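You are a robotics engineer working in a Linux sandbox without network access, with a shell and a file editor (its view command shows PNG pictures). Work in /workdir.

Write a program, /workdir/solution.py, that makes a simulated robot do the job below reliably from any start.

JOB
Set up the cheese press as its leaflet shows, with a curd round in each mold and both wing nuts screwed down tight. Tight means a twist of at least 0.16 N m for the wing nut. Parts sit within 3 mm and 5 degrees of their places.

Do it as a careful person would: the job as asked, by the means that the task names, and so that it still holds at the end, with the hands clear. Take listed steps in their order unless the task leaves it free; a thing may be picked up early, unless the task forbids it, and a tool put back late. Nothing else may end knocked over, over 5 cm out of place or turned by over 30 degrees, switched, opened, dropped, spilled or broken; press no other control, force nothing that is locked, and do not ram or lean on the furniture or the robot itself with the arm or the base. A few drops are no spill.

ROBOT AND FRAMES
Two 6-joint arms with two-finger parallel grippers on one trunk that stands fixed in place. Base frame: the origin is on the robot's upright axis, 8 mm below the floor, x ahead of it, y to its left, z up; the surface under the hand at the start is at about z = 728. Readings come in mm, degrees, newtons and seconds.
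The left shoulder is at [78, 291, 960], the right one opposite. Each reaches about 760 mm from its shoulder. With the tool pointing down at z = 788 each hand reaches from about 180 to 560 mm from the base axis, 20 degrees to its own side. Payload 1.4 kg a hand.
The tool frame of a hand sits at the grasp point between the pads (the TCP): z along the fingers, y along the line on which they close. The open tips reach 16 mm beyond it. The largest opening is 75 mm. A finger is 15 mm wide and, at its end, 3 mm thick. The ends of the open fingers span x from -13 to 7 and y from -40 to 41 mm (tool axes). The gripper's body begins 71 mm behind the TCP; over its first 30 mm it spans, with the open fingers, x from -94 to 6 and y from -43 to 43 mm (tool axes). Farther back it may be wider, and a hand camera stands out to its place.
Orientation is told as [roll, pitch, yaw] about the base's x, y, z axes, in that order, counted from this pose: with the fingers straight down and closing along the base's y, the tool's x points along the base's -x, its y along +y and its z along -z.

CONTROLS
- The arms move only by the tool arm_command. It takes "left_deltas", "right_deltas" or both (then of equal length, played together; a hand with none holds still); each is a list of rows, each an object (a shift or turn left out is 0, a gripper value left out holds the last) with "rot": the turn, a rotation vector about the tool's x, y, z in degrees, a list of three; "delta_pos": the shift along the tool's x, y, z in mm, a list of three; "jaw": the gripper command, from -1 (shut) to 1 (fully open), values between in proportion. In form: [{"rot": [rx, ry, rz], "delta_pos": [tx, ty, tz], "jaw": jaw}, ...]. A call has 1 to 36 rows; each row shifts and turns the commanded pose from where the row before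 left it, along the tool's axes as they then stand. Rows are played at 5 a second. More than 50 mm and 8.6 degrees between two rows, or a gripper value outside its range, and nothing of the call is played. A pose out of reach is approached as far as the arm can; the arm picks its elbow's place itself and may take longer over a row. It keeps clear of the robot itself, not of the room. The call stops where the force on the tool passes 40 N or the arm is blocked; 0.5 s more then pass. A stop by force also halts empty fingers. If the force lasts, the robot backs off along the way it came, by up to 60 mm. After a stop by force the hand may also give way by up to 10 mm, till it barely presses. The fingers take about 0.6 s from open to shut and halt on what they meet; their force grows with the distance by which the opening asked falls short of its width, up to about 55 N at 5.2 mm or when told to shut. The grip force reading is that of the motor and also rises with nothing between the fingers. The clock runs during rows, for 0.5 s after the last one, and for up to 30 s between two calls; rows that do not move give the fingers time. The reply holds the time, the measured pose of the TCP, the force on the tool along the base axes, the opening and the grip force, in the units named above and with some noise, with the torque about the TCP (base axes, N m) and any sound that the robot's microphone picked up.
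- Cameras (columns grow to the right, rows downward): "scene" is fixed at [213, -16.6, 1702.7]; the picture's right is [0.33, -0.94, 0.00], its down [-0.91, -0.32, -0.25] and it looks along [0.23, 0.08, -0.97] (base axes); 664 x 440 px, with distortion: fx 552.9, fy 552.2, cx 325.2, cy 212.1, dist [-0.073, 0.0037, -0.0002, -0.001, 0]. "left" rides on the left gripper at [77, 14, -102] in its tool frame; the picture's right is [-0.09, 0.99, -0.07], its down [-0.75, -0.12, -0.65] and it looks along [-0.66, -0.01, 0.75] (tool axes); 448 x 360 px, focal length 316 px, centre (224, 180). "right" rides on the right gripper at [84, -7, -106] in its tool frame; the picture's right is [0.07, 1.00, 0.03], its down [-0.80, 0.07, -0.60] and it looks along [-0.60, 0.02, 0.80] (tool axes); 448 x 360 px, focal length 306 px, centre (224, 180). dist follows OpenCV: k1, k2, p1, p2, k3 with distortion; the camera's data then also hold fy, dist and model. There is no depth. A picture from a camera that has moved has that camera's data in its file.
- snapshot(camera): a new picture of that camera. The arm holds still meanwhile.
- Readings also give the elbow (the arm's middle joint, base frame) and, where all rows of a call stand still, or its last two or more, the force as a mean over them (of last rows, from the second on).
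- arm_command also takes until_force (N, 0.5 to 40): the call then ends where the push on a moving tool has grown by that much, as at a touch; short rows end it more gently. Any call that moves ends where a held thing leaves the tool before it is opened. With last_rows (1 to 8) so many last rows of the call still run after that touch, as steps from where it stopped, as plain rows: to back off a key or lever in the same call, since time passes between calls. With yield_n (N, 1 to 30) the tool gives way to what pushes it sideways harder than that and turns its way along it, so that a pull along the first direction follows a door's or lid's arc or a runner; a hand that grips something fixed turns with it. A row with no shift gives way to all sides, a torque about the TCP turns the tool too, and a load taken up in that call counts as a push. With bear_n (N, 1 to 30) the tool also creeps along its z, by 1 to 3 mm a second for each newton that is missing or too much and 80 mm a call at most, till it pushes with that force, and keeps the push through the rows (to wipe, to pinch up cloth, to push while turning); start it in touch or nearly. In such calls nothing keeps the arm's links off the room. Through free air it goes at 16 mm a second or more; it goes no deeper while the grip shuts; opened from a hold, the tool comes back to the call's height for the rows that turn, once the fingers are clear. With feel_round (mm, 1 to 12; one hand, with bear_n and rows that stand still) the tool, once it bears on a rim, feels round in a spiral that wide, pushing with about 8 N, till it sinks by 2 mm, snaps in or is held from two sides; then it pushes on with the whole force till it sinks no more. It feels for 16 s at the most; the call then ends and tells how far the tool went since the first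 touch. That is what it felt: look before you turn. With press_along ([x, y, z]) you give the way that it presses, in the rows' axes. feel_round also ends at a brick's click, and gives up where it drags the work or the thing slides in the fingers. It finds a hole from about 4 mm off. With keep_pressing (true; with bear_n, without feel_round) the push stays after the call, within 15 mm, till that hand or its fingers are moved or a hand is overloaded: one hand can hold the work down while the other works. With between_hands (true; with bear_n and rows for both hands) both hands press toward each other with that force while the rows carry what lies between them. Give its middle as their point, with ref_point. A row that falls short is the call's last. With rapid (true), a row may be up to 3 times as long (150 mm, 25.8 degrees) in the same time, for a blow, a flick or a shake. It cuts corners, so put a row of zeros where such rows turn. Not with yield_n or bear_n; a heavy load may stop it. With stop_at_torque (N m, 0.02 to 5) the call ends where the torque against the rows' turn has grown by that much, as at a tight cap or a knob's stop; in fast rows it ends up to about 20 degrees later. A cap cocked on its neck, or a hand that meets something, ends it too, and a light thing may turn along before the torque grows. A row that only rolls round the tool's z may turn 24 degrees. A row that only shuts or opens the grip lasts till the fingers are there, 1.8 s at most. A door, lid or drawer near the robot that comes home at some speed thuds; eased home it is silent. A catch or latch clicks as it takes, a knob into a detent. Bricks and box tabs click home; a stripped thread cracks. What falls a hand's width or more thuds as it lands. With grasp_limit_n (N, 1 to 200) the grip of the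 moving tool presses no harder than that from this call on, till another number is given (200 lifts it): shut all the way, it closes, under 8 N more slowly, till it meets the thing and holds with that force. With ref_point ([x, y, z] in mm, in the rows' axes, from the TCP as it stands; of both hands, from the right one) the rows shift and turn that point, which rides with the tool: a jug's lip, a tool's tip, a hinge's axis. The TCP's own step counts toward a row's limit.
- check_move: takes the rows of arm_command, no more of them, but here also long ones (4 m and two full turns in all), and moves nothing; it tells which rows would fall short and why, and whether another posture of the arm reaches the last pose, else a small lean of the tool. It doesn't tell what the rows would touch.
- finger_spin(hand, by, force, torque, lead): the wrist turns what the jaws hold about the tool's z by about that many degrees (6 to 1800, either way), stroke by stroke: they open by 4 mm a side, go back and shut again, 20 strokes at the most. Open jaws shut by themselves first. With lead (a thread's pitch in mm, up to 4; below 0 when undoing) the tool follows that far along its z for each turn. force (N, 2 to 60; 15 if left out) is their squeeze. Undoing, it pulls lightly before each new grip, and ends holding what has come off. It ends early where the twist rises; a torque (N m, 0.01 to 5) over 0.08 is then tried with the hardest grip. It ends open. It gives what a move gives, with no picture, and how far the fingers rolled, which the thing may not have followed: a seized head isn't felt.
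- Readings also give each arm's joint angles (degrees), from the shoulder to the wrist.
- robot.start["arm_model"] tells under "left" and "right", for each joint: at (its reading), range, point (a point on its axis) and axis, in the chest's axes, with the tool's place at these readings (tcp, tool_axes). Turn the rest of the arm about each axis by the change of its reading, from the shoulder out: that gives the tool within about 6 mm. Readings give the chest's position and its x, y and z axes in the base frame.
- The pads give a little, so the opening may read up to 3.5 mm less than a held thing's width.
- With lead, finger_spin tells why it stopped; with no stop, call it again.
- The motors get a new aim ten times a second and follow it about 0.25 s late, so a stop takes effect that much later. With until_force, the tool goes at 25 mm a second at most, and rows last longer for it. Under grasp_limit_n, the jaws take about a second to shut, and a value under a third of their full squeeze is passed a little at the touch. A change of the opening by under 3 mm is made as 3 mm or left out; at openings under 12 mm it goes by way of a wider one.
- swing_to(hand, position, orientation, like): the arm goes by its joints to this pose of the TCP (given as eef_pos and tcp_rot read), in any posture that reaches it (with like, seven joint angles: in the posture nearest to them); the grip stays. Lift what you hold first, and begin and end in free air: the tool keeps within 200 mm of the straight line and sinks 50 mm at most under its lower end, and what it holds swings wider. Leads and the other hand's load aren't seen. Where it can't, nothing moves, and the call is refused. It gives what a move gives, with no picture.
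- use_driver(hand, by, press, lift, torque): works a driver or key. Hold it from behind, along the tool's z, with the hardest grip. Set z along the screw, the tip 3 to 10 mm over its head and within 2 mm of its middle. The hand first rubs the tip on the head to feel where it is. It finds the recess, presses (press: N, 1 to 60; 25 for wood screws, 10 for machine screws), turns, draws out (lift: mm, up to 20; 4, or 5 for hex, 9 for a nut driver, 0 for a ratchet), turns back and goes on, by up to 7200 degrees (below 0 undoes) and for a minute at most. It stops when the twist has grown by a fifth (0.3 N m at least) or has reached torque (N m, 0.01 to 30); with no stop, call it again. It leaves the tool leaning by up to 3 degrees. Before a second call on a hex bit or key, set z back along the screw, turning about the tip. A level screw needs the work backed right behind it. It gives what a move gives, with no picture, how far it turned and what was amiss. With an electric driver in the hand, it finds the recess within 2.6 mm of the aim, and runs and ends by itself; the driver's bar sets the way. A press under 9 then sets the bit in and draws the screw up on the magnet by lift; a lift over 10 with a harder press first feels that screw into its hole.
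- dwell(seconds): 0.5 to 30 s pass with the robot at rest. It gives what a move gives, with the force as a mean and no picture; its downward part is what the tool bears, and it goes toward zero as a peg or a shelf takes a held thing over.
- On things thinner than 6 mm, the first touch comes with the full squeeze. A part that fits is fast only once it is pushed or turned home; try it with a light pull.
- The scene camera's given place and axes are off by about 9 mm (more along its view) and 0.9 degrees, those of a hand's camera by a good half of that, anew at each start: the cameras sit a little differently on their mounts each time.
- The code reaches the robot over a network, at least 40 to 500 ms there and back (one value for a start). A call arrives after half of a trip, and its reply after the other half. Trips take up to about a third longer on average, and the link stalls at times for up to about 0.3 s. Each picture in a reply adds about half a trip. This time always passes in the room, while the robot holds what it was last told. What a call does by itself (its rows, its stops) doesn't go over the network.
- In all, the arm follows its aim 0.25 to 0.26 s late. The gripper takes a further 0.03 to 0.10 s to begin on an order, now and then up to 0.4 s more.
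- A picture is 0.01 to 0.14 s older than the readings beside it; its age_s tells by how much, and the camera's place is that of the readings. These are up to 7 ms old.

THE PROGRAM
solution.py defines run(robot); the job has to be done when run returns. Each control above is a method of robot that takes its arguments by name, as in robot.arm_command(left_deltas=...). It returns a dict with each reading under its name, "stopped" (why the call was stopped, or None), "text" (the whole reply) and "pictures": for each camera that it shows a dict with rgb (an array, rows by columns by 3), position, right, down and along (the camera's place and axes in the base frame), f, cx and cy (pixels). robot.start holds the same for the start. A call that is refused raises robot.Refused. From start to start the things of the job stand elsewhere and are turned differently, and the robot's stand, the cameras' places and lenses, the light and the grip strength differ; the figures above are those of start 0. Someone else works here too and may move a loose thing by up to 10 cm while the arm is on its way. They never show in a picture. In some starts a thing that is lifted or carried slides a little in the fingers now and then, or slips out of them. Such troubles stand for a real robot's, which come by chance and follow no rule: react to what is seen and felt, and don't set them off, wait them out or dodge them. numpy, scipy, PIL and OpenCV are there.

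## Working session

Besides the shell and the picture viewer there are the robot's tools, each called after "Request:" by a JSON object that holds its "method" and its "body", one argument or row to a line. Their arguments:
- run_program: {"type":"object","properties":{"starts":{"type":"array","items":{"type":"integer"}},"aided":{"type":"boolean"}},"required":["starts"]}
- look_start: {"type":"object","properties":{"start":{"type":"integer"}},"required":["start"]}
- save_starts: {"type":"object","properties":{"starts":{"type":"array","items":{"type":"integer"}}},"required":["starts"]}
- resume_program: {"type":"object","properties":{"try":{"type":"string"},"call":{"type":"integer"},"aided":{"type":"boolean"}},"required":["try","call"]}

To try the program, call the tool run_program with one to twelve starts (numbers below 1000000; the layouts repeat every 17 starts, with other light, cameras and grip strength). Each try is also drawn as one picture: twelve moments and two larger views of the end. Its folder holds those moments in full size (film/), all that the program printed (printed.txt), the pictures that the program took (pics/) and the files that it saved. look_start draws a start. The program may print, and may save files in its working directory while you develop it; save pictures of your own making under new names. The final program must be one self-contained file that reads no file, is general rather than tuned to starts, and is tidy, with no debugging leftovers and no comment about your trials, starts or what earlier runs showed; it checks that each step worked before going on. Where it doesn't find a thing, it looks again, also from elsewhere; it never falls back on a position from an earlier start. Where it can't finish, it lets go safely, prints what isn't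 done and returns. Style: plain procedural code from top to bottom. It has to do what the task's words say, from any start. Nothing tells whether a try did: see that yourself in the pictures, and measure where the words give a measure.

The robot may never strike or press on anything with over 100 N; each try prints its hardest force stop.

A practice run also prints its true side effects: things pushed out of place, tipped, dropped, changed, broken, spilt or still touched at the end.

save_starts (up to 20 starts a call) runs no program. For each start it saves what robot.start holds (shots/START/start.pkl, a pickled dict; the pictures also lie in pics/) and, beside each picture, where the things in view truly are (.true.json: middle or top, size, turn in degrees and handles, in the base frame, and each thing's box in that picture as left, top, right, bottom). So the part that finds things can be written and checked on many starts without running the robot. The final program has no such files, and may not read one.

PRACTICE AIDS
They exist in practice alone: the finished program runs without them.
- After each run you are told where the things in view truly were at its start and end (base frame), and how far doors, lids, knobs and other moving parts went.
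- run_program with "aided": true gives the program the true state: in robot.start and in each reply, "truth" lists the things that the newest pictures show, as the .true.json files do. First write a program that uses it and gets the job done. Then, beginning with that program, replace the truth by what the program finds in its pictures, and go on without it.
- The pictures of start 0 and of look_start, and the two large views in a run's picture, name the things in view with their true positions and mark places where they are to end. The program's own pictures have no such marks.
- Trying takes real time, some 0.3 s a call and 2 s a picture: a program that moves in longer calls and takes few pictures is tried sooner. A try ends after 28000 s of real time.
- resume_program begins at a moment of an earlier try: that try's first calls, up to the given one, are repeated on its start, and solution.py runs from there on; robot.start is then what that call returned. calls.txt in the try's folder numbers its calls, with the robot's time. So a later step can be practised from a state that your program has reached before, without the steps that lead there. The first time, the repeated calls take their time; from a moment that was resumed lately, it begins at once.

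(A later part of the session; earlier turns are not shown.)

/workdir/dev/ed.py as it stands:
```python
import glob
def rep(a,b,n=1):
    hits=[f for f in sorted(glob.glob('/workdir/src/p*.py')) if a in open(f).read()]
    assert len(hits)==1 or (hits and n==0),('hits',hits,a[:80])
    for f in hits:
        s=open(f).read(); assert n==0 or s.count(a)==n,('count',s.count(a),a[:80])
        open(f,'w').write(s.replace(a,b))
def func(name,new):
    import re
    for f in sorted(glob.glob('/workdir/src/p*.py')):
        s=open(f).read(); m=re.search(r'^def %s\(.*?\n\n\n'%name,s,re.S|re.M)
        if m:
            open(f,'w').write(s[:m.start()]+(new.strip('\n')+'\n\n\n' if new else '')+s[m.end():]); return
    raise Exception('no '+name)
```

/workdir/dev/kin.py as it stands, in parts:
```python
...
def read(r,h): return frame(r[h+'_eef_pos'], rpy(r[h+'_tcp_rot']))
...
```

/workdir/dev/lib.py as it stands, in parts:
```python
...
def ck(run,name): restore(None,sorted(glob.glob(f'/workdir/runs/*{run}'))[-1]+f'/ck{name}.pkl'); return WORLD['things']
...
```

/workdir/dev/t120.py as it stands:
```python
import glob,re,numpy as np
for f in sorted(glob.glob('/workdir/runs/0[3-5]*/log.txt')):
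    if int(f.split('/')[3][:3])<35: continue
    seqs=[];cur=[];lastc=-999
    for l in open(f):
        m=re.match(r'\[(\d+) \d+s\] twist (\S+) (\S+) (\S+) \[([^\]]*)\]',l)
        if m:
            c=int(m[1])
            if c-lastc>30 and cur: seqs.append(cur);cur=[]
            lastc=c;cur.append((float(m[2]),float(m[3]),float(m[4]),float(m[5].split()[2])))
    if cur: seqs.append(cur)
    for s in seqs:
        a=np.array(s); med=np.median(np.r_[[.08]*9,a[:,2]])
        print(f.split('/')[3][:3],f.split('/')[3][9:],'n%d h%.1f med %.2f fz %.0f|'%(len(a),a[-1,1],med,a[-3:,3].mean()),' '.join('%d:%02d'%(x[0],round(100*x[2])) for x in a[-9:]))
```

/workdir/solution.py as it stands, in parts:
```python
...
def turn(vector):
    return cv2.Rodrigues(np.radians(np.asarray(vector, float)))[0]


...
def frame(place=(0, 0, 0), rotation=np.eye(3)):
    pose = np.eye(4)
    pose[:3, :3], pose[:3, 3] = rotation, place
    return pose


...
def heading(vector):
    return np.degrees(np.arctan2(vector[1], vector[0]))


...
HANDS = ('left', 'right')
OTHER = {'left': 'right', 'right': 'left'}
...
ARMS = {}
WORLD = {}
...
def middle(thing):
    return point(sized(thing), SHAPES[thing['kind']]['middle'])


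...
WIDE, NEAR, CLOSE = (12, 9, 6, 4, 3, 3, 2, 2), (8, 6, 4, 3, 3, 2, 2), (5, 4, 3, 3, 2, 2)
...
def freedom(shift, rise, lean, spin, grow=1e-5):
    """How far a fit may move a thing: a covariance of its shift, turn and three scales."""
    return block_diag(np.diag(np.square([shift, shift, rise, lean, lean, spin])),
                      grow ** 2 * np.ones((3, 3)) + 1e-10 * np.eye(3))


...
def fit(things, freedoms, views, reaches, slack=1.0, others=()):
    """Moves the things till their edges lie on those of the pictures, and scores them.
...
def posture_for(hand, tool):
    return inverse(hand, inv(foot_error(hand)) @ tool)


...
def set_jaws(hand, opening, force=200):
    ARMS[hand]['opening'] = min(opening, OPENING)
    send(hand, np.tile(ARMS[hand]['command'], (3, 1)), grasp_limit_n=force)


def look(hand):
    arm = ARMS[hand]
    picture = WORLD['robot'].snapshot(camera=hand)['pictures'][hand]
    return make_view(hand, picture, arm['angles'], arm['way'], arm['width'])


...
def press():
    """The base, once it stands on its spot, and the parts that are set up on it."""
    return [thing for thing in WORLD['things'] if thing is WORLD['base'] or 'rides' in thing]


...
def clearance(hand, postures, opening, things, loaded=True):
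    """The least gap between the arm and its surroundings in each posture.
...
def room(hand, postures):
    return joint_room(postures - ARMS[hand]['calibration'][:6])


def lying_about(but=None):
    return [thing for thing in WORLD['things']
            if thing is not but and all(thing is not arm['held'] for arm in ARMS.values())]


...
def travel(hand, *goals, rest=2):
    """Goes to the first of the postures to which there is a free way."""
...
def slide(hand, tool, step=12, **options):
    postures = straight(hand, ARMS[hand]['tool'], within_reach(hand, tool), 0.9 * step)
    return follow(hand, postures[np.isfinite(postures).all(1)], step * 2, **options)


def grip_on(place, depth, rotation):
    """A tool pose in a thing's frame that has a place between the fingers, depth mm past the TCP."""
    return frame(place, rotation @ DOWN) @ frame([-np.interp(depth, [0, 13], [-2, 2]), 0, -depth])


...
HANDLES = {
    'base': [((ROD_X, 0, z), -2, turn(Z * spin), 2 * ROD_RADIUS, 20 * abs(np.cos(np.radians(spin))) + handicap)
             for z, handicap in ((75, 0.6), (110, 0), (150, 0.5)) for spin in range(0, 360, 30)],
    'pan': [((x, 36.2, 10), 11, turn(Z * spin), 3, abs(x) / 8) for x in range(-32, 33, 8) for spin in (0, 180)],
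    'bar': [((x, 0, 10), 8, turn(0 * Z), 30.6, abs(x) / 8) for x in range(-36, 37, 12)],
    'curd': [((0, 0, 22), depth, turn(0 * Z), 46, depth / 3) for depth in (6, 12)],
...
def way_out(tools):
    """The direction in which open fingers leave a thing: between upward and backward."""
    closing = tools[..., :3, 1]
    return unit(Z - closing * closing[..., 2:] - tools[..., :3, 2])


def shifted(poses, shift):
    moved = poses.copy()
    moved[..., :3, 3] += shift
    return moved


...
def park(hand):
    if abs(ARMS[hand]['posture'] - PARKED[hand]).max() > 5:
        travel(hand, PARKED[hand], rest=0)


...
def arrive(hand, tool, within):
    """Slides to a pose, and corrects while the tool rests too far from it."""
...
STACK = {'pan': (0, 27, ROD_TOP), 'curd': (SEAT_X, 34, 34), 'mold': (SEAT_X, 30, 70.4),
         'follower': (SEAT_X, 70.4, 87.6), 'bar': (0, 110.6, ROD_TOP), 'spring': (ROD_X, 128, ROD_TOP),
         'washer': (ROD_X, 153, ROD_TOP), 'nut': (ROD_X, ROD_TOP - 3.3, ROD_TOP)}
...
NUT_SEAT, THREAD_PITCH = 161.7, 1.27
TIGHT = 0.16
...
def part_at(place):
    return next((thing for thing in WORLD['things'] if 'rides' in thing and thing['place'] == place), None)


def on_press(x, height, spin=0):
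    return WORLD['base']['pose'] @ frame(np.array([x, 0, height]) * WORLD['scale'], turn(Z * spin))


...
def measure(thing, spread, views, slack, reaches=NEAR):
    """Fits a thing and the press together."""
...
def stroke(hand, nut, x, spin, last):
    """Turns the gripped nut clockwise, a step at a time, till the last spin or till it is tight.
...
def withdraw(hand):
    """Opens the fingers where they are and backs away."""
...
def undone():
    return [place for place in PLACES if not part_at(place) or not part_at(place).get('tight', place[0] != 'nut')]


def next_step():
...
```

```bash
cd /workdir; for r in 060_start241 060_start243 060_start252 060_start281 059_start238 059_start249 057_start232 058_start232; do echo $r $(ls -tr --time-style=+%H:%M -l runs/$r/pics/*.png 2>/dev/null | awk '{print $6}' | sed -n '1p;$p' | tr '\n' ' ') $(stat -c %y runs/$r/solution.py runs/$r/printed.txt | cut -c12-16); done; ls --time-style=+%H:%M -l runs/060_start243/pics/914_left.png; uptime; sed -n 596,658p solution.py; sed -n 920,926p solution.py; sed -n 1491,1530p solution.py; sed -n 1595,1615p solution.py; grep -n "^WIDE\|^NEAR\|WIDE,.*=" solution.py | head -3; sed -n 300,365p src/p8_set.py; cat dev/lib.py dev/dry.py; ls -d runs/*/pics | tr '\n' ' '
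```

```text
060_start241 00:00 00:00 08:14 09:15
060_start243 00:00 00:00 08:14 10:21
060_start252 00:00 00:00 08:14 09:24
060_start281 00:00 00:00 08:14 09:34
059_start238 00:00 00:00 06:49 07:55
059_start249 00:00 00:00 06:49 07:58
057_start232 06:26 06:27
058_start232 00:00 00:00 06:28 06:36
-rw-r--r-- 1 agent agent 229197 00:00 runs/060_start243/pics/914_left.png
 10:27:06 up 14:08,  0 users,  load average: 0.01, 0.01, 0.00
    return offset, clear[best], np.einsum('nij,nj->ni', poses[:, :3, :3], plane) * focal / depth


def freedom(shift, rise, lean, spin, grow=1e-5):
    """How far a fit may move a thing: a covariance of its shift, turn and three scales."""
    return block_diag(np.diag(np.square([shift, shift, rise, lean, lean, spin])),
                      grow ** 2 * np.ones((3, 3)) + 1e-10 * np.eye(3))


def camera_freedom(view, slack):
    """How far a camera may be off: by slack mm to any side, and by the play of the arm's first joint."""
    swing = view['jacobian'][:, 0] * slack / 5
    return np.diag(np.repeat([slack, min(slack, 1) / 4], 3) ** 2) + np.outer(swing, swing)


def fit(things, freedoms, views, reaches, slack=1.0, others=()):
    """Moves the things till their edges lie on those of the pictures, and scores them.

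    Each camera may be off by slack mm (one number, or one for each view). A thing's entry
    'rides' names an earlier thing that it is fixed to.
    """
    count = 9 * len(things)
    eyes = np.array([view['pose'][:3, 3] for view in views])
    prior = block_diag(*map(inv, [*freedoms, *map(camera_freedom, views, np.ones(len(views)) * slack)]))
    state = np.zeros(len(prior))
    lead = [next((j for j, t in enumerate(things) if t is thing.get('rides')), k) for k, thing in enumerate(things)]
    for round_number, reach in enumerate((*reaches, 2)):
        if round_number % 3 == 0 or round_number == len(reaches):
            samples = [visible_edges(thing, views, [*things, *others]) for thing in things]
        slopes, offsets, clears = [], [], []
        pivots = [middle(things[k]) for k in lead]
        for thing, k, pivot, (number, local, ways) in zip(things, lead, pivots, samples):
            pose = sized(thing)
            points = carry(pose, local)
            shift, rotation = state[count:].reshape(-1, 2, 3)[number].transpose(1, 0, 2)
            seen = points + shift + np.radians(cross(rotation, points - eyes[number]))
            offset, clear, pull = find_edges(views, number, seen, ways @ pose[:3, :3].T, reach)
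            slope = np.zeros((len(points), len(state)))
            slope[:, 9 * k:9 * k + 9] = np.c_[pull, np.radians(cross(points - pivot, pull)),
                                              pull @ pose[:3, :3] * local]
            slope[np.arange(len(points))[:, None], count + 6 * number[:, None] + np.arange(6)] = \
                np.c_[pull, np.radians(cross(points - eyes[number], pull))]
            slopes.append(slope)
            offsets.append(offset)
            clears.append(clear)
            support = clear * np.exp(-(offset / np.maximum(1.2, 0.8 * norm(pull, axis=1))) ** 2)
            thing['shown'] = np.bincount(number, minlength=len(views))
            thing['scores'] = np.bincount(number, support, len(views)) / (thing['shown'] + 2)
            thing['score'] = support.sum() / (len(support) + 10)
        if round_number == len(reaches):
            for view, (shift, rotation) in zip(views, state[count:].reshape(-1, 2, 3)):
                view['fitted'] = frame(view['pose'][:3, 3] - shift, turn(-rotation) @ view['pose'][:3, :3])
            return
        slope, offset, clear = np.vstack(slopes), np.concatenate(offsets), np.concatenate(clears)
        step = np.zeros(len(state))
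        for tolerance in (reach, reach / 2, reach / 3):
            weighted = slope.T * clear / (1 + ((offset - slope @ step) / tolerance) ** 2) ** 2 / (1 + tolerance ** 2)
            step = np.linalg.solve(weighted @ slope + prior, weighted @ offset - prior @ state)
        state += step
        for thing, k, pivot in zip(things, lead, pivots):
            shift, rotation, grow = step[9 * k:9 * k + 9].reshape(3, 3)
            thing['pose'] = frame(pivot + shift, turn(rotation)) @ frame(-pivot) @ thing['pose']
            thing['size'] = thing['size'] * (1 + grow)


def press():
    """The base, once it stands on its spot, and the parts that are set up on it."""
    return [thing for thing in WORLD['things'] if thing is WORLD['base'] or 'rides' in thing]


def refit(thing, spread, views, slack, others, enough, reaches=WIDE):
    """Fits a thing from its last pose and, while that scores too little, from poses round about."""
    chance, best, pivot = WORLD['chance'], dict(merit=-1), middle(thing)
    axis = thing['pose'][:3, 2] * is_round(thing['kind'])
    for number in range(20):
        shift, rotation, grow = chance.multivariate_normal(np.zeros(9), spread * number / 5).reshape(3, 3)
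        move = frame(pivot + shift, turn(rotation - axis * (axis @ rotation))) @ frame(-pivot)
        trial = dict(thing, pose=move @ thing['pose'], size=thing['size'] * (1 + grow))
        fit([trial], [spread], views, reaches, slack, [other for other in others if other is not thing])
        change = np.r_[middle(trial) - pivot, turn_of(trial['pose'][:3, :3] @ thing['pose'][:3, :3].T)]
        trial['merit'] = trial['score'] - min(change @ inv(spread[:6, :6]) @ change / 200, 0.1)
        if trial['merit'] > best['merit'] + 0.03:
            best = trial
        if best['merit'] > enough:
            break
    thing.update(best)


def watch(hand, place, count, sights=()):
    """Pictures of a place from the hand's camera, from directions that differ from each other."""
    views, sights = [], [-Z, *sights]
    for _ in range(count):
        vantage(hand, place, (280, 330, 390), (20, 30, 45, 60, 75), lambda sight: 4 * cdist(sight, sights).min(1))
        views.append(look(hand))
        sights.append(unit(place - views[-1]['pose'][:3, 3]))
    return views


def close_on(hand, thing, width):
    """Shuts the fingers; the thing is held if they stop at its width."""
    arm = ARMS[hand]
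    set_jaws(hand, 0, SQUEEZE.get(thing['kind'], 200))
    give = 12 if thing['kind'] == 'curd' else 2.6 if width == WING_SPAN * WORLD['scale'] else 5
    if not max(width - give, 0.5) < arm['width'] < width + 4:
        return False
    arm.update(held=thing, hold=inv(arm['tool']) @ thing['pose'], grip_width=arm['width'], slid=0, firm=True,
               load=WEIGHT.get(thing['kind'], 0) * WORLD['scale'] ** 3)
    return True


def reach_for(hand, thing, tool, width, least):
    """Goes to a grip under the eye of the hand's camera and shuts the fingers. Gives whether they hold the thing.

    A thing that scores less than least on the way there counts as moved.
    """
    arm, grip, back = ARMS[hand], inv(thing['pose']) @ tool, way_out(tool)
    arm['opening'] = min(max(width + 24, 55), OPENING)
    travel(hand, posture_for(hand, shifted(tool, 45 * back)), rest=3)
    arm['opening'] = min(width + SLACK[thing['awkward']], OPENING)
    if still_there(hand, thing, least) and fits_in(hand, thing, grip):
        slide(hand, shifted(thing['pose'] @ grip, 16 * back))
        if still_there(hand, thing, least) and fits_in(hand, thing, grip):
            arrive(hand, thing['pose'] @ grip, 2)
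            if norm((thing['pose'] @ grip - arm['tool'])[:3, 3]) < 9 and close_on(hand, thing, width):
                arm['hold'][1, 3] -= point(arm['hold'] @ grip, 10 * Z)[1]
                return True
            set_jaws(hand, width + 14)
        slide(hand, shifted(tool, 45 * back))
    arm['opening'] = OPENING
    return False

545:WIDE, NEAR, CLOSE = (12, 9, 6, 4, 3, 3, 2, 2), (8, 6, 4, 3, 3, 2, 2), (5, 4, 3, 3, 2, 2)
1088:WIDEST = 475

def wing_tool(nut, height, spin):
    """The tool's pose on the wings of a nut that is on its rod."""
    return shifted(on_press(nut['place'][1], height, spin), (nut['seen'] + nut['felt']) * [1, 1, 0]) @ wing_grip()


def stroke(hand, nut, x, spin, last):
    """Turns the gripped nut clockwise, a step at a time, till the last spin or till it is tight.

    It is tight once several readings of the twist, less that of the idle nut, lie well over what is asked.
    The aim gives way to where the rod pushes the hand, so as not to rock the press.
    """
    arm, twists = ARMS[hand], nut['twists']
    while spin > last + 3 and not nut.get('tight'):
        rising = max(twists[-3:]) > np.median(twists) + TIGHT / 2
        step = min(5 if rising else 15 if nut['height'] < NUT_SEAT + 2.2 else 45, spin - last)
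        spin, nut['height'] = spin - step, nut['height'] - THREAD_PITCH * step / 360
        height = np.clip(nut['height'], NUT_SEAT, ROD_TOP - 4)
        nut['pose'], tool = on_press(x, height, spin), wing_tool(nut, height, spin)
        if slide(hand, tool, 18, free=False) or arm['width'] < 0.85 * WING_SPAN * WORLD['scale']:
            return
        nut['felt'] = np.clip(nut['felt'] + (arm['tool'] - tool)[:3, 3] * step / 600, -1.5, 1.5)
        twists.append(arm['torque'][2])
        log('twist', '%.0f' % spin, nut['height'], arm['torque'][2], arm['force'], (wing_grip() @ inv(tool) @ arm['tool'] @ inv(wing_grip()))[:3, 3], arm['width'], nut['felt'][:2])
        nut['tight'] = np.clip(twists[-6:] - np.median(twists) - TIGHT, 0, 0.1).sum() > 0.16


def screw_down(nut, x):
    """Runs a started nut down and tightens it, half a turn at a time."""
    hand = nearer_hand(middle(nut))
    spins = np.arange(0, 360, 5)
    tools = [[on_press(x, ROD_TOP, spin - turned) @ wing_grip() for spin in spins] for turned in range(-20, 181, 20)]
    first = spins[room(hand, posture_for(hand, np.array(tools))).min(0).argmax()]
    nut.update(twists=nut.get('twists', [0.08] * 9), felt=np.zeros(3))
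    park(OTHER[hand])
    ARMS[hand]['opening'] = 62
    travel(hand, posture_for(hand, on_press(x, ROD_TOP + 22, first) @ wing_grip()), rest=3)
    for _ in range(26):
        view = look(hand)
        fit(press(), [freedom(3, 1.5, 0.3, 4)] * len(press()), [view], WIDE, 0.2)
        measure(nut, freedom(0.7, 1, 0.5, 10), [view], [0.2])
        refit(nut, freedom(0.7, 1, 0.5, 30), [view], [0.2], press(), 0.42)
        spin = first + 20 - (first + 20 - spin_on_press(nut['pose'])) % 180
        log('stroke', '%.0f' % first, '%.0f' % spin, in_press(nut['pose'][:3, 3]), nut['score'], WORLD['base']['score'], middle(WORLD['base']), heading(WORLD['base']['pose'][:3, 0]), show=([view], [nut, *press()]))
        if nut['score'] < SEEN or norm(in_press(nut['pose'][:3, 3])[:2] - [x, 0]) > 4:
            WORLD['unsure'] = None
            del nut['rides']
            raise RuntimeError('the nut is not on its rod')
        nut['height'] = max(nut['height'], in_press(nut['pose'][:3, 3])[2] - 2)
        nut['seen'] = (nut['pose'] - on_press(x, nut['height']))[:3, 3]
        arrive(hand, wing_tool(nut, max(nut['height'], NUT_SEAT), spin), 2.5)
        set_jaws(hand, 0)
        if abs(ARMS[hand]['width'] / WORLD['scale'] - WING_SPAN) < 4:
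            stroke(hand, nut, x, spin, first - 180)
        relax(hand)
        set_jaws(hand, 62)
        if nut.get('tight'):
            slide(hand, shifted(ARMS[hand]['tool'], 32 * Z))
            return
        for spin in (first - 90, first):
            slide(hand, wing_tool(nut, max(nut['height'], NUT_SEAT) + 3, spin), 24, rest=2 * (spin == first))
    raise RuntimeError('a nut does not get tight')


import glob,os,pickle,time,sys
os.environ.setdefault('OPENBLAS_NUM_THREADS','1')
for _f in sorted(glob.glob('/workdir/src/p*.py')): exec(compile(open(_f).read(),_f,'exec'))
np.set_printoptions(precision=2,suppress=True,linewidth=200)
WORLD['level']=np.eye(4)
def oldlog(run,n):
    L=[e for e in pickle.load(open(f'/workdir/runs/{run}_start{n}/log.pkl','rb')) if e['h']!='scene']
    s=pickle.load(open(f'/workdir/shots/{n}/start.pkl','rb'))
    for h in HANDS: ARMS[h]=dict(calibration=CALIBRATION.copy(),mount=inv(forward(h,read_angles(s,h)))@camera_pose(s['pictures'][h]))
    V=[]
    for e in L:
        q=read_angles(e['r'],e['h']); v=make_view(e['h'],e['pic'],q,np.tanh((e['q']-q)/.2),e['r'][e['h']+'_grip_width']); v['tag']=e.get('tag','cal'); v['e']=e; V.append(v)
    return V
def grid(ims,cols,name='/workdir/dev/v.png',gamma=.8):
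    ims=list(ims)
    while len(ims)%cols: ims.append(ims[0]*0)
    im=np.vstack([np.hstack(ims[i:i+cols]) for i in range(0,len(ims),cols)])
    cv2.imwrite(name,(255*(np.clip(im,0,255)/255.)**gamma).astype(np.uint8)[...,::-1])
NAMES={'press base':'base','drip pan':'pan','pressure bar':'bar','curd round':'curd','cheese mold':'mold','wooden follower':'follower','blue spring':'spring','thick washer':'washer','wing nut':'nut'}
def overlay(v,things,size=300,pad=1.15,others=(),c=None,r=None,dots=True):
    c=middle(things[0]) if c is None else c; px,d=project(v,c); r=(r or SHAPES[things[0]['kind']]['reach']*pad)*v['f']/d; k=size/2/r
    M=np.array([[k,0,size/2-k*px[0]],[0,k,size/2-k*px[1]]]); im=cv2.warpAffine(v['rgb'],M,(size,size),flags=cv2.INTER_CUBIC)
    for t in things if dots else []:
        n,l,w=visible_edges(t,[v],[*things,*others])
        for p in project(v,carry(sized(t),l))[0]*k+M[:,2]: cv2.circle(im,(int(p[0]*16),int(p[1]*16)),12,(255,0,0),-1,cv2.LINE_AA,4)
    return im
def seen(t,V,n):
    c=middle(t); sk=carry(sized(t),SHAPES[t['kind']]['skin'])
    return sorted(V,key=lambda v:-sample(v['free'],project(v,sk[None])[0]).mean()**3/norm(v['pose'][:3,3]-c))[:n]
class End(BaseException): pass
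class Replay:
    class Refused(Exception): pass
    def __init__(s,d,stop=None):
        d=sorted(glob.glob(f'/workdir/runs/*{d}'))[-1]; s.dir=d
        s.start,s.log=pickle.load(open(d+'/rec.pkl','rb')); s.i=0; s.stop=stop or len(s.log); s.clock=0; s.truth=s.start.get('truth')
        s.pics=[f for f in sorted(glob.glob(d+'/pics/*.png'),key=lambda f:int(os.path.basename(f).split('_')[0])) if not os.path.basename(f).startswith('000')]; s.k=0
    def __getattr__(s,name):
        def call(**k):
            if s.i>=s.stop: raise End()
            kindof=lambda n,a: 2 if n=='snapshot' else 1 if 'grasp_limit_n' in a else 0
            if s.__dict__.get('loose'):
                while kindof(*s.log[s.i][:2])<kindof(name,k): s.lastmove=s.log[s.i][2]; note(s.lastmove); s.i+=1
                if kindof(*s.log[s.i][:2])>kindof(name,k): return s.lastmove
            n,a,o=s.log[s.i]
            if n!='snapshot': s.lastmove=o
            if n!=name or a.get('camera')!=k.get('camera'): print('DIVERGED at',s.i,n,name); raise End()
            s.i+=1
            if isinstance(o,str): raise s.Refused(o)
            o=dict(o); o['pictures']={c:dict(p) for c,p in o['pictures'].items()}
            for c,p in o['pictures'].items(): p['rgb']=cv2.imread(s.pics[s.k])[...,::-1].copy(); s.k+=1
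            s.clock=o.get('clock',s.clock); s.last=o; s.truth=o.get('truth') or s.truth
            return o
        return call
def alltruth(R,upto=52):
    out=[]
    for n,a,o in R.log[:upto][::-1]:
        for t in (o.get('truth') or []) if n=='snapshot' else []:
            if 'centre' in t and not any(u['name']==t['name'] and norm(np.subtract(u['centre'],t['centre']))<20 for u in out): out.append(t)
    return out
def save_state(name,V):
    pickle.dump(([{k:x for k,x in v.items() if k not in('looks','colour','edges','bins')} for v in V],ARMS,{k:x for k,x in WORLD.items() if k!='robot'}),open(f'/workdir/dev/cache/{name}.pkl','wb'))
def load_state(name):
    ARMS.clear()
    V,A,W=pickle.load(open(f'/workdir/dev/cache/{name}.pkl','rb')); ARMS.update(A); WORLD.update(W)
    for a in ARMS.values(): a.setdefault('ahead',[]); a.setdefault('load',0)
    for v in V: v.setdefault('other',(frame([0,0,3000]),75)); prepare_view(v)
    return V
exec(open('/workdir/dev/logf.py').read())
exec(open('/workdir/dev/ck.py').read())
def ck(run,name): restore(None,sorted(glob.glob(f'/workdir/runs/*{run}'))[-1]+f'/ck{name}.pkl'); return WORLD['things']
def shown(run):
    S=pickle.load(open(sorted(glob.glob(f'/workdir/runs/*{run}'))[-1]+'/shown.pkl','rb')); return S
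def revive(v):
    v['rgb']=cv2.imdecode(v['jpg'],1); v['free']=gripper_free(v); v['edges']=edge_field(v['rgb'],v['free']); v['colour']=np.log(cv2.GaussianBlur(v['rgb'].astype(np.float32),(0,0),1.0)+10); return v
def topview(title='',k=.45):
    im=np.zeros(PLAN.shape[:2]+(3,),np.uint8)+90; im[off_board(PLAN)<0]=(60,110,130); im[WORLD['clutter']>0]=(60,40,40); im[PLAN[...,0]<170]//=2
    im=cv2.resize(im[::-1,::-1],None,fx=CELL*k,fy=CELL*k,interpolation=cv2.INTER_NEAREST); H,W=im.shape[:2]
    C=dict(base=(170,110,50),pan=(240,240,240),bar=(220,150,120),curd=(240,220,60),mold=(200,200,200),follower=(130,70,20),spring=(30,30,255),washer=(0,0,0),nut=(255,0,255))
    for t in WORLD['things']:
        p=(carry(sized(t),SHAPES[t['kind']]['skin'])[:,:2]-PLAN[0,0])*k
        cv2.fillConvexPoly(im,cv2.convexHull(np.c_[W-p[:,1],H-p[:,0]].astype(np.int32)),C[t['kind']])
    cv2.putText(im,str(title),(4,16),0,.5,(255,255,0),1); return im
def replay(run,step,stop=None):
    ck(run,step); R=Replay(run,stop); R.i=WORLD['calls']; R.loose=True; R.k=sum(len(o['pictures']) for n,a,o in R.log[:R.i] if not isinstance(o,str)); WORLD['robot']=R; return R
def view_at(run,i,R=None):
    """view of call number i (1-based), with the state of a restored checkpoint"""
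    R=R or Replay(run); k=sum(len(o['pictures']) for n,a,o in R.log[:i-1] if not isinstance(o,str))
    (h,p),=R.log[i-1][2]['pictures'].items(); p=dict(p,rgb=cv2.imread(R.pics[k])[...,::-1].copy())
    rs=[o for n,a,o in R.log[:i] if not isinstance(o,str) and 'left_eef_pos' in o]
    q=read_angles(rs[-1],h); way=np.zeros(6)
    for o in rs[::-1]:
        d=q-read_angles(o,h); way=np.where((way==0)&(abs(d)>.2),np.sign(d),way)
        if way.all(): break
    held={g:ARMS[g]['held'] for g in HANDS}
    for g in HANDS: ARMS[g]['held']=None
    ARMS[h]['way']=way; note(rs[-1])
    for g in HANDS: ARMS[g]['held']=held[g]
    return make_view(h,p,q,way,ARMS[h]['width'])
def scatter(X,ylim,title='',W=420,H=300):
    im=np.full((H,W,3),255,np.uint8); lo,hi=X[:,0].min(),X[:,0].max()
    for y in np.arange(-int(ylim),ylim,.5): cv2.line(im,(0,int(H/2-y/ylim*H/2)),(W,int(H/2-y/ylim*H/2)),(200,200,200) if y else (0,0,0))
    for x,y,c in X: cv2.circle(im,(int((x-lo)/(hi-lo+1e-9)*(W-10)+5),int(H/2-y/ylim*H/2)),1,(220,0,0) if c>0 else (0,0,220),-1)
    cv2.putText(im,f'{title} x {lo:.1f}..{hi:.1f}',(4,14),0,.5,(0,0,0),1); return im

def wrap(angle, period=360):
    return (angle + period / 2) % period - period / 2


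def read_pose(reply, hand):
    roll, pitch, yaw = reply[hand + '_tcp_rot']
    return frame(reply[hand + '_eef_pos'], turn(Z * yaw) @ turn(Y * pitch) @ turn(X * roll) @ DOWN)


# dry run of the planning with a perfect arm: dry.py dN | run:ck
from lib import *
import warnings,traceback; warnings.simplefilter('ignore')
import lib
G=lib.__dict__; G['LOAD_FRICTION']=np.zeros(6); ROWS=[0]; EXPECT={}
class Rb:
    class Refused(Exception): pass
def _send(hand,commands,**o):
    a=ARMS[hand]; ROWS[0]+=len(commands)+4; assert np.isfinite(commands).all(),'nan'
    for r in rows_through(hand,commands): assert norm(r['delta_pos'])<50 and norm(r['rot'])<8.6,r
    a['command']=a['angles']=commands[-1]; a['friction']=np.zeros(6); a['sag']=np.zeros(6); a['load']=0
    a['width']=a['opening'] or EXPECT.get(hand,40*WORLD['scale'])
    a['posture']=true_angles(hand,a['angles'],a['way']); a['tool']=tool_at(hand,a['posture'])
    if a['held']: a['held']['pose']=a['tool']@a['hold']
    n=[t for t in WORLD['things'] if 'twists' in t and not t.get('tight')]
    a['torque']=Z*(.1+(max(0,NUT_SEAT-n[0]['height'])*3.5 if n else 0))
def _look(hand):
    a=ARMS[hand]; p=a['tool']@mount(hand); return dict(pose=p,fitted=p,hand=hand)
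def _fit(things,fr,views,*a,**k):
    for t in things:
        t.update(score=.9,scores=np.ones(len(views)),shown=np.ones(len(views),int))
        if t['kind']=='nut' and WORLD['base'] and abs(in_press(t['pose'][:3,3])[2]-ROD_TOP-5)<1 and 'height' not in t: t['pose']=shifted(t['pose'],-7.5*Z)
    for v in views: v['fitted']=v['pose']
_close=close_on
def _close_on(h,t,w): EXPECT[h]=w; r=_close(h,t,w); ARMS[h]['load']=0; return r
_sd=screw_down
def _screw(n,x): EXPECT.clear(); _sd(n,x)
def _log(*a,show=None):
    if a[0]=='take' and (VERB or a[1]=='nut' or a[-1] or float(a[6])<-14): print('  ',*a[1:],flush=True)
    if a[0] in('spots','meeting') or VERB and a[0] in('goal','direct'): print('  ',*a)
_tv=travel
def _travel(h,*g,rest=2): WORLD['lastgoal']=g[0]; _tv(h,*g,rest=rest)
G.update(find_again=lambda h,t:t.update(studied=True),travel=_travel,send=_send,look=_look,fit=_fit,close_on=_close_on,screw_down=_screw,log=_log,coloured_right=lambda *a:1)
VERB='v' in sys.argv
for n in [a for a in sys.argv[1:] if a!='v']:
    WORLD.clear(); WORLD['level']=np.eye(4)
    if ':' in n: ck(*n.split(':'))
    else: restore(None,f'/workdir/dev/cache/p{n}.pkl')
    WORLD['robot']=Rb; print(n); t0=time.time(); ROWS[0]=0
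    for h in HANDS: ARMS[h]['opening']=75; _send(h,ARMS[h]['angles'][None]) if 0 else ARMS[h].update(command=ARMS[h]['angles'])
    try:
        for _ in range(20):
            if undone(): next_step()
            if _==0: cv2.imwrite(f'/tmp/top{n}.png',topview(n)[...,::-1])
        clear_hands()
    except RuntimeError as e: print('   FAIL',undone()[0],e,[f.name for f in traceback.extract_tb(e.__traceback__)][2:])
    if undone(): pickle.dump((ARMS,{k:x for k,x in WORLD.items() if k!='robot'}),open(f'cache/pf{n}.pkl','wb'))
    print('   cpu %.0f s, motion %.0f s, undone %d'%(time.time()-t0,ROWS[0]/5,len(undone())),flush=True)
runs/002_start1/pics runs/052_start232/pics runs/052_start233/pics runs/052_start234/pics runs/052_start235/pics runs/052_start236/pics runs/052_start237/pics runs/056_start232/pics runs/056_start235/pics runs/056_start247/pics runs/056_start264/pics runs/058_start232/pics runs/059_start238/pics runs/059_start239/pics runs/059_start244/pics runs/059_start245/pics runs/059_start248/pics runs/059_start249/pics runs/060_start241/pics runs/060_start243/pics runs/060_start252/pics runs/060_start281/pics 
```

```bash
cd /workdir/dev; cat > e80.py <<'E'
from ed import *
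rep('''    The aim gives way to where the rod pushes the hand, so as not to rock the press.
    """''','''    The aim gives way to where the rod pushes the hand, so as not to rock the press. A twist that rises and
    then stalls short of tight means that the nut drags the press round, and ends the stroke.
    """''')
rep('''        nut['tight'] = np.clip(twists[-6:] - np.median(twists) - TIGHT, 0, 0.1).sum() > 0.16
''','''        extra = twists[-6:] - np.median(twists)
        nut['tight'] = np.clip(extra - TIGHT, 0, 0.1).sum() > 0.16
        if not nut.get('drags') and min(extra[-4], extra[-4:].mean()) > TIGHT / 2 and extra[-1] < 1.25 * TIGHT:
            nut['drags'] = True
            return


def track_press(hand, x=0, turns=(0,)):
    """Fits the press to a new picture, starting from the best of some clockwise turns about x. Gives the picture."""
    view, pivot, poses, trials = look(hand), on_press(x, 0), [part['pose'] for part in press()], []
    for turned in turns:
        for part, pose in zip(press(), poses):
            part['pose'] = pivot @ frame(rotation=turn(Z * -turned)) @ inv(pivot) @ pose
        fit(press(), [freedom(3, 1.5, 0.3, 4)] * len(press()), [view], WIDE, 0.2)
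        trials.append((sum(part['scores'] @ part['shown'] for part in press()), [part['pose'] for part in press()]))
    for part, pose in zip(press(), max(trials, key=lambda trial: trial[0])[1]):
        part['pose'] = pose
    return view


def steady(hand, x):
    """Sets the fingers loosely astride the bar's end by the rod at x, so that the press cannot turn."""
    tools = np.array([on_press(x * along, STACK['bar'][1] + 9) @ grip_on(0 * Z, 3, turn(Z * spin) @ turn(Y * pitch))
                      for along in (1, 1.1) for spin in (0, 180) for pitch in range(-80, 81, 10)])
    stages = posture_for(hand, np.array([shifted(tools, back * way_out(tools)) for back in (0, 25, 50)]))
    worth = np.minimum(room(hand, stages).min(0), 15)
    for stage in stages:
        if worth.max() > 0:
            worth[worth > 0] = np.minimum(worth[worth > 0], clearance(hand, stage[worth > 0], 66, lying_about()))
    log('steady', hand, worth.max(), worth.argmax())
    if worth.max() < 3:
        raise RuntimeError('the press cannot be steadied')
    grip = inv(on_press(x, 0)) @ tools[worth.argmax()]
    ARMS[hand]['opening'] = 66
    travel(hand, stages[-1, worth.argmax()], rest=3)
    track_press(hand)
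    if arrive(hand, on_press(x, 0) @ grip, 2):
        raise RuntimeError('the fingers do not get astride the bar')
    set_jaws(hand, HANDLES['bar'][0][3] * WORLD['scale'] + 5)
''')
rep('''    first = spins[room(hand, posture_for(hand, np.array(tools))).min(0).argmax()]
''','''    postures = posture_for(hand, np.array(tools))
    best = room(hand, postures).min(0).argmax()
    first, steadied = spins[best], False
''')
rep('''        view = look(hand)
        fit(press(), [freedom(3, 1.5, 0.3, 4)] * len(press()), [view], WIDE, 0.2)
        measure(nut,''','''        if nut.get('drags') and not steadied:
            track_press(hand, x, range(0, 25, 4))
            ARMS[hand]['ahead'] = [posture for posture in postures[:, best] if np.isfinite(posture).all()]
            steady(OTHER[hand], -x)
            ARMS[hand]['ahead'], steadied = [], True
        view = track_press(hand)
        measure(nut,''')
rep('''            slide(hand, shifted(ARMS[hand]['tool'], 32 * Z))
            return
''','''            slide(hand, shifted(ARMS[hand]['tool'], 32 * Z))
            if steadied:
                set_jaws(OTHER[hand], 52)
                withdraw(OTHER[hand])
                park(OTHER[hand])
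            return
''')
E
python e80.py
cat >> t120.py <<'E'
        tw=[.08]*9
        for v in a[:,2]:
            tw.append(v); e=tw[-6:]-np.median(tw)
            if min(e[-4],e[-4:].mean())>.08 and e[-1]<.2: print('TRIGGER',f)
E
echo triggers: $(python t120.py | grep -c TRIGGER) of $(python t120.py | grep -vc TRIGGER)
cd ../runs; for p in "052_start232 056_start232" "052_start235 056_start235" "050_start227 051_start227" "050_start230 051_start230"; do set -- $p; echo $p $(wc -l < $1/calls.txt) $(wc -l < $2/calls.txt) $(cmp <(awk '{print $4}' $1/calls.txt) <(awk '{print $4}' $2/calls.txt) | awk '{print $NF}'); done
for r in 058_start232 049_start220 048_start220 037_start169 028_start122 056_start247 051_start247 042_start111; do echo $r $(wc -l < $r/calls.txt) $(stat -c %y $r/solution.py $r/printed.txt | cut -c12-16) $(grep -h "^real" $r/printed.txt) $(grep -ho "RESUME='[^;]*" $r/solution.py); done
cd ../dev; python - <<'E'
s=open('dry.py').read()
s=s[:s.index("for n in [a for a in sys.argv")]
s=s.replace("if a[0] in('spots','meeting')","if a[0] in('spots','meeting','steady')")
s+='''
import re
for n in sys.argv[1:]:
    d=sorted(glob.glob(f'/workdir/runs/*{n}'))[-1]
    for c in sorted(int(re.findall(r'ck(\\d+)',f)[0]) for f in glob.glob(d+'/ck*.pkl'))[-4:]:
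        WORLD.clear(); WORLD['level']=np.eye(4); ck(n,c); WORLD['robot']=Rb
        if not undone() or not part_at(undone()[0]): continue
        for h in HANDS: ARMS[h].update(command=ARMS[h]['angles'])
        nut=part_at(undone()[0]); x=nut['place'][1]; nut.update(drags=True,height=NUT_SEAT+.2); t0=time.time()
        nut['pose']=on_press(x,nut['height'])
        pv=on_press(x,0); mv=pv@frame(rotation=turn(Z*-15))@inv(pv)
        for p in press(): p['pose']=mv@p['pose']
        print(n,c,x,middle(WORLD['base']).round(),round(heading(WORLD['base']['pose'][:3,0])),end='')
        try: next_step()
        except RuntimeError as e: print('   FAIL',e,[f.name for f in traceback.extract_tb(e.__traceback__)][2:])
'''
open('t121.py','w').write(s)
E
(timeout 70 python t121.py 051_start247 051_start227 045_start209 045_start205 045_start206 045_start207 > /tmp/a.txt 2>&1 &) ; timeout 70 python t121.py 051_start230 045_start210 045_start212 044_start197 044_start200 044_start203 2>&1 | tail -30; sleep 2; cat /tmp/a.txt | tail -30
```

```text
triggers: 0 of 73
052_start232 056_start232 2068 214 64
052_start235 056_start235 1392 127 76
050_start227 051_start227 1178 976 56
050_start230 051_start230 1537 1164 119
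058_start232 214 06:28 06:36 real 478 s, robot 442 s RESUME='/workdir/runs/056_start232/ck0.pkl'
049_start220 68 15:31 15:33
048_start220 72 15:13 15:14
037_start169 1312 03:51 04:59 real 0 s, robot 0 s RESUME='/workdir/runs/036_start169/ck18.pkl'
028_start122 602 18:30 18:33
056_start247 142 05:55 06:04 real 534 s, robot 308 s
051_start247 1365 17:58 18:56 real 3480 s, robot 3031 s
042_start111 137 09:14 09:22 real 454 s, robot 285 s
051_start230 15 84.4 [341. -11. 809.] 78   steady right 15.0 1
051_start230 17 -84.4 [393. -15. 808.] 74   steady left 15.0 12
045_start210 16 84.4 [313.  29. 818.] 75   steady right 15.0 2
045_start210 18 -84.4 [359.  24. 820.] 75   steady left 15.0 12
045_start212 14 84.4 [351.  -1. 819.] 76   steady right 15.0 1
045_start212 16 -84.4 [394.  -7. 820.] 75   steady left 15.0 12
044_start197 16 84.4 [378.   3. 816.] 74   steady right 15.0 0
044_start197 19 -84.4 [420.  -2. 820.] 74   steady left 15.0 12
044_start200 14 84.4 [332.  -7. 821.] 74   steady right 15.0 2
044_start200 16 -84.4 [378. -11. 821.] 75   steady left 15.0 12
044_start203 15 84.4 [310.   2. 816.] 75   steady right 15.0 2
044_start203 18 -84.4 [357.  -4. 816.] 74   steady left 15.0 12
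051_start247 15 84.4 [342.  -8. 807.] 75   steady right 15.0 1
051_start247 18 -84.4 [392. -17. 807.] 73   steady left 15.0 12
051_start227 14 84.4 [313. -16. 820.] 85   steady right 15.0 1
051_start227 16 -84.4 [363. -12. 819.] 84   steady left 15.0 12
045_start209 14 84.4 [372.  30. 819.] 63   steady right 15.0 2
045_start209 16 -84.4 [415.  11. 820.] 63   steady left 6.334883232399582 11
045_start205 15 84.4 [371.  -2. 806.] 76   steady right 15.0 0
045_start205 17 -84.4 [415.  -8. 803.] 76   steady left 15.0 12
045_start206 14 84.4 [349.  -2. 812.] 74   steady right 15.0 1
045_start206 16 -84.4 [396.  -7. 812.] 72   steady left 15.0 12
045_start207 16 84.4 [325.  20. 814.] 76   steady right 15.0 2
045_start207 18 -84.4 [375.  14. 814.] 70   steady left 15.0 12
```

Request:
{"method": "save_starts", "body": {
  "starts": [243]
}}

```text
shots/243: start.pkl, pics/000_scene.true.json, pics/000_right.true.json, pics/000_left.true.json
```

```bash
cd /workdir; sed -n '117,120p;164,178p;201,204p;228,232p;263,279p;805,822p;481,488p' solution.py; cat runs/060_start243/pics/891_left.json; echo; ls runs/060_start243/pics/*.png | sed 's/.*\///' | sort -n | head -30 | tr '\n' ' '; cat dev/logf.py; grep -n "^GEAR_LAG" solution.py
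```

```text
def inverse(hand, tool):
    """The joint angles for one or many tool poses; NaN where the arm is too short."""
    rotation = tool[..., :3, :3] @ DOWN
    wrist = tool[..., :3, 3] - rotation @ LINKS[5] - shoulder(hand)
def true_angles(hand, read, way=0):
    return read + joint_error_terms(hand, read) @ ARMS[hand]['calibration'] - GEAR_LAG * way


def motor_angles(hand, true):
    guess = true - ARMS[hand]['calibration'][:6]
    return guess + true - true_angles(hand, guess)


def read_angles(reply, hand):
    """The motors' angles, made finer than their rounding with the help of the tool's reading."""
    j, side = reply[hand + '_joint angles'], SIDE[hand]
    angles = np.array([-side * j[0], j[1], j[3] - 90, j[4] - 90, side * (j[5] - 90), side * j[6]])
    links = chain(hand, angles)
    place = links[-1][:3, 3]
def camera_pose(picture):
    u, _, v = np.linalg.svd(np.array([picture['right'], picture['down'], picture['along']]).T)
    return frame(picture['position'], u @ v)

def mount(hand):
    fix = ARMS[hand]['calibration']
    return ARMS[hand]['mount'] @ frame(fix[6:9], turn(fix[9:12]))


def prepare_view(view):
    locate_camera(view)
    view['free'] = gripper_free(view)
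    view['colour'] = np.log(cv2.GaussianBlur(view['rgb'].astype(np.float32), (0, 0), 1.0) + 10)
    view['edges'] = edge_field(view['rgb'], view['free'])


def make_view(hand, picture, angles, way, width):
    exact = inverse(hand, camera_pose(picture) @ inv(ARMS[hand]['mount']))
    view = dict(hand=hand, rgb=np.asarray(picture['rgb'], np.uint8), f=picture['f'],
                centre=np.array([picture['cx'], picture['cy']]) - 0.5, way=way, width=width,
                angles=exact if abs(exact - angles).max() < 3 else angles, slack=np.zeros(6),
                other=(ARMS[OTHER[hand]]['tool'], ARMS[OTHER[hand]]['width']))
    prepare_view(view)
    return view


def new_thing(kind, pose):
    return dict(kind=kind, pose=pose, size=np.full(3, WORLD['scale']), score=0.0, awkward=0)


def sized(thing):
    """The thing's pose with its scale, and with the squash that fingers give a soft thing."""
    return thing['pose'] @ thing.get('squash', np.eye(4)) * np.r_[thing['size'], 1]

def survey(aside):
    """Overlapping pictures of the whole work place from high above all things, the wrists turned aside so far."""
    views = []
    for hand in HANDS:
        follow(hand, [HOME * MIRROR[hand]])
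    for hand in HANDS:
        for posture in (SURVEY + [0, 0, 0, 0, aside, aside]) * MIRROR[hand]:
            follow(hand, [posture], rest=3)
            views.append(look(hand))
        follow(hand, [HOME * MIRROR[hand]])
    return views


# ---------------------------------------------------------------- finding the board and the parts

CELL = 3.0
PLAN = np.dstack(np.meshgrid(np.arange(120, 820, CELL), np.arange(-480, 480, CELL), indexing='ij'))
TABLE_HEIGHT = 728
{"position": [319.3, 35.7, 1035.9], "right": [-0.5413, 0.8385, 0.062], "down": [0.7276, 0.4302, 0.5343], "along": [0.4214, 0.3344, -0.8429], "f": 274.8, "cx": 224.0, "cy": 180.0, "age_s": 0.027}
000_left.png 000_right.png 000_scene.png 005_left.png 007_left.png 010_left.png 012_left.png 015_left.png 017_left.png 020_left.png 023_left.png 025_left.png 028_left.png 030_left.png 033_left.png 036_right.png 039_right.png 041_right.png 044_right.png 046_right.png 049_right.png 052_right.png 054_right.png 057_right.png 059_right.png 062_right.png 064_right.png 073_right.png 075_right.png 083_right.png SHOWN=[]
def log(*a,show=None):
    R=WORLD.get('robot'); i=R.__dict__.get('i',len(R.log)) if R else 0
    line=' '.join(['[%d %.0fs]'%(i,R.clock if R else 0)]+[('['+' '.join(('%.1f' if abs(x).max()>1 and x.dtype.kind=='f' else '%.2f' if x.dtype.kind=='f' else '%d')%y for y in x.ravel())+']') if isinstance(x,np.ndarray) else '%.2f'%x if isinstance(x,float) else str(x) for x in a])
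    if R and 'i' not in R.__dict__: open('log.txt','a').write(line+'\n')
    elif not WORLD.get('quiet'): print(line,flush=True)
    if show and R: SHOWN.append((i,a[0],[dict({k:v[k] for k in('f','centre','hand','tool','width','other')},pose=v.get('fitted',v['pose']),jpg=cv2.imencode('.jpg',v['rgb'],[1,97])[1]) for v in show[0]],[{k:x for k,x in t.items() if k not in('views','rides')} for t in show[1]]))
74:GEAR_LAG = np.array([0.13, 0.05, 0.04, 0.05, 0.06, 0.09])
```

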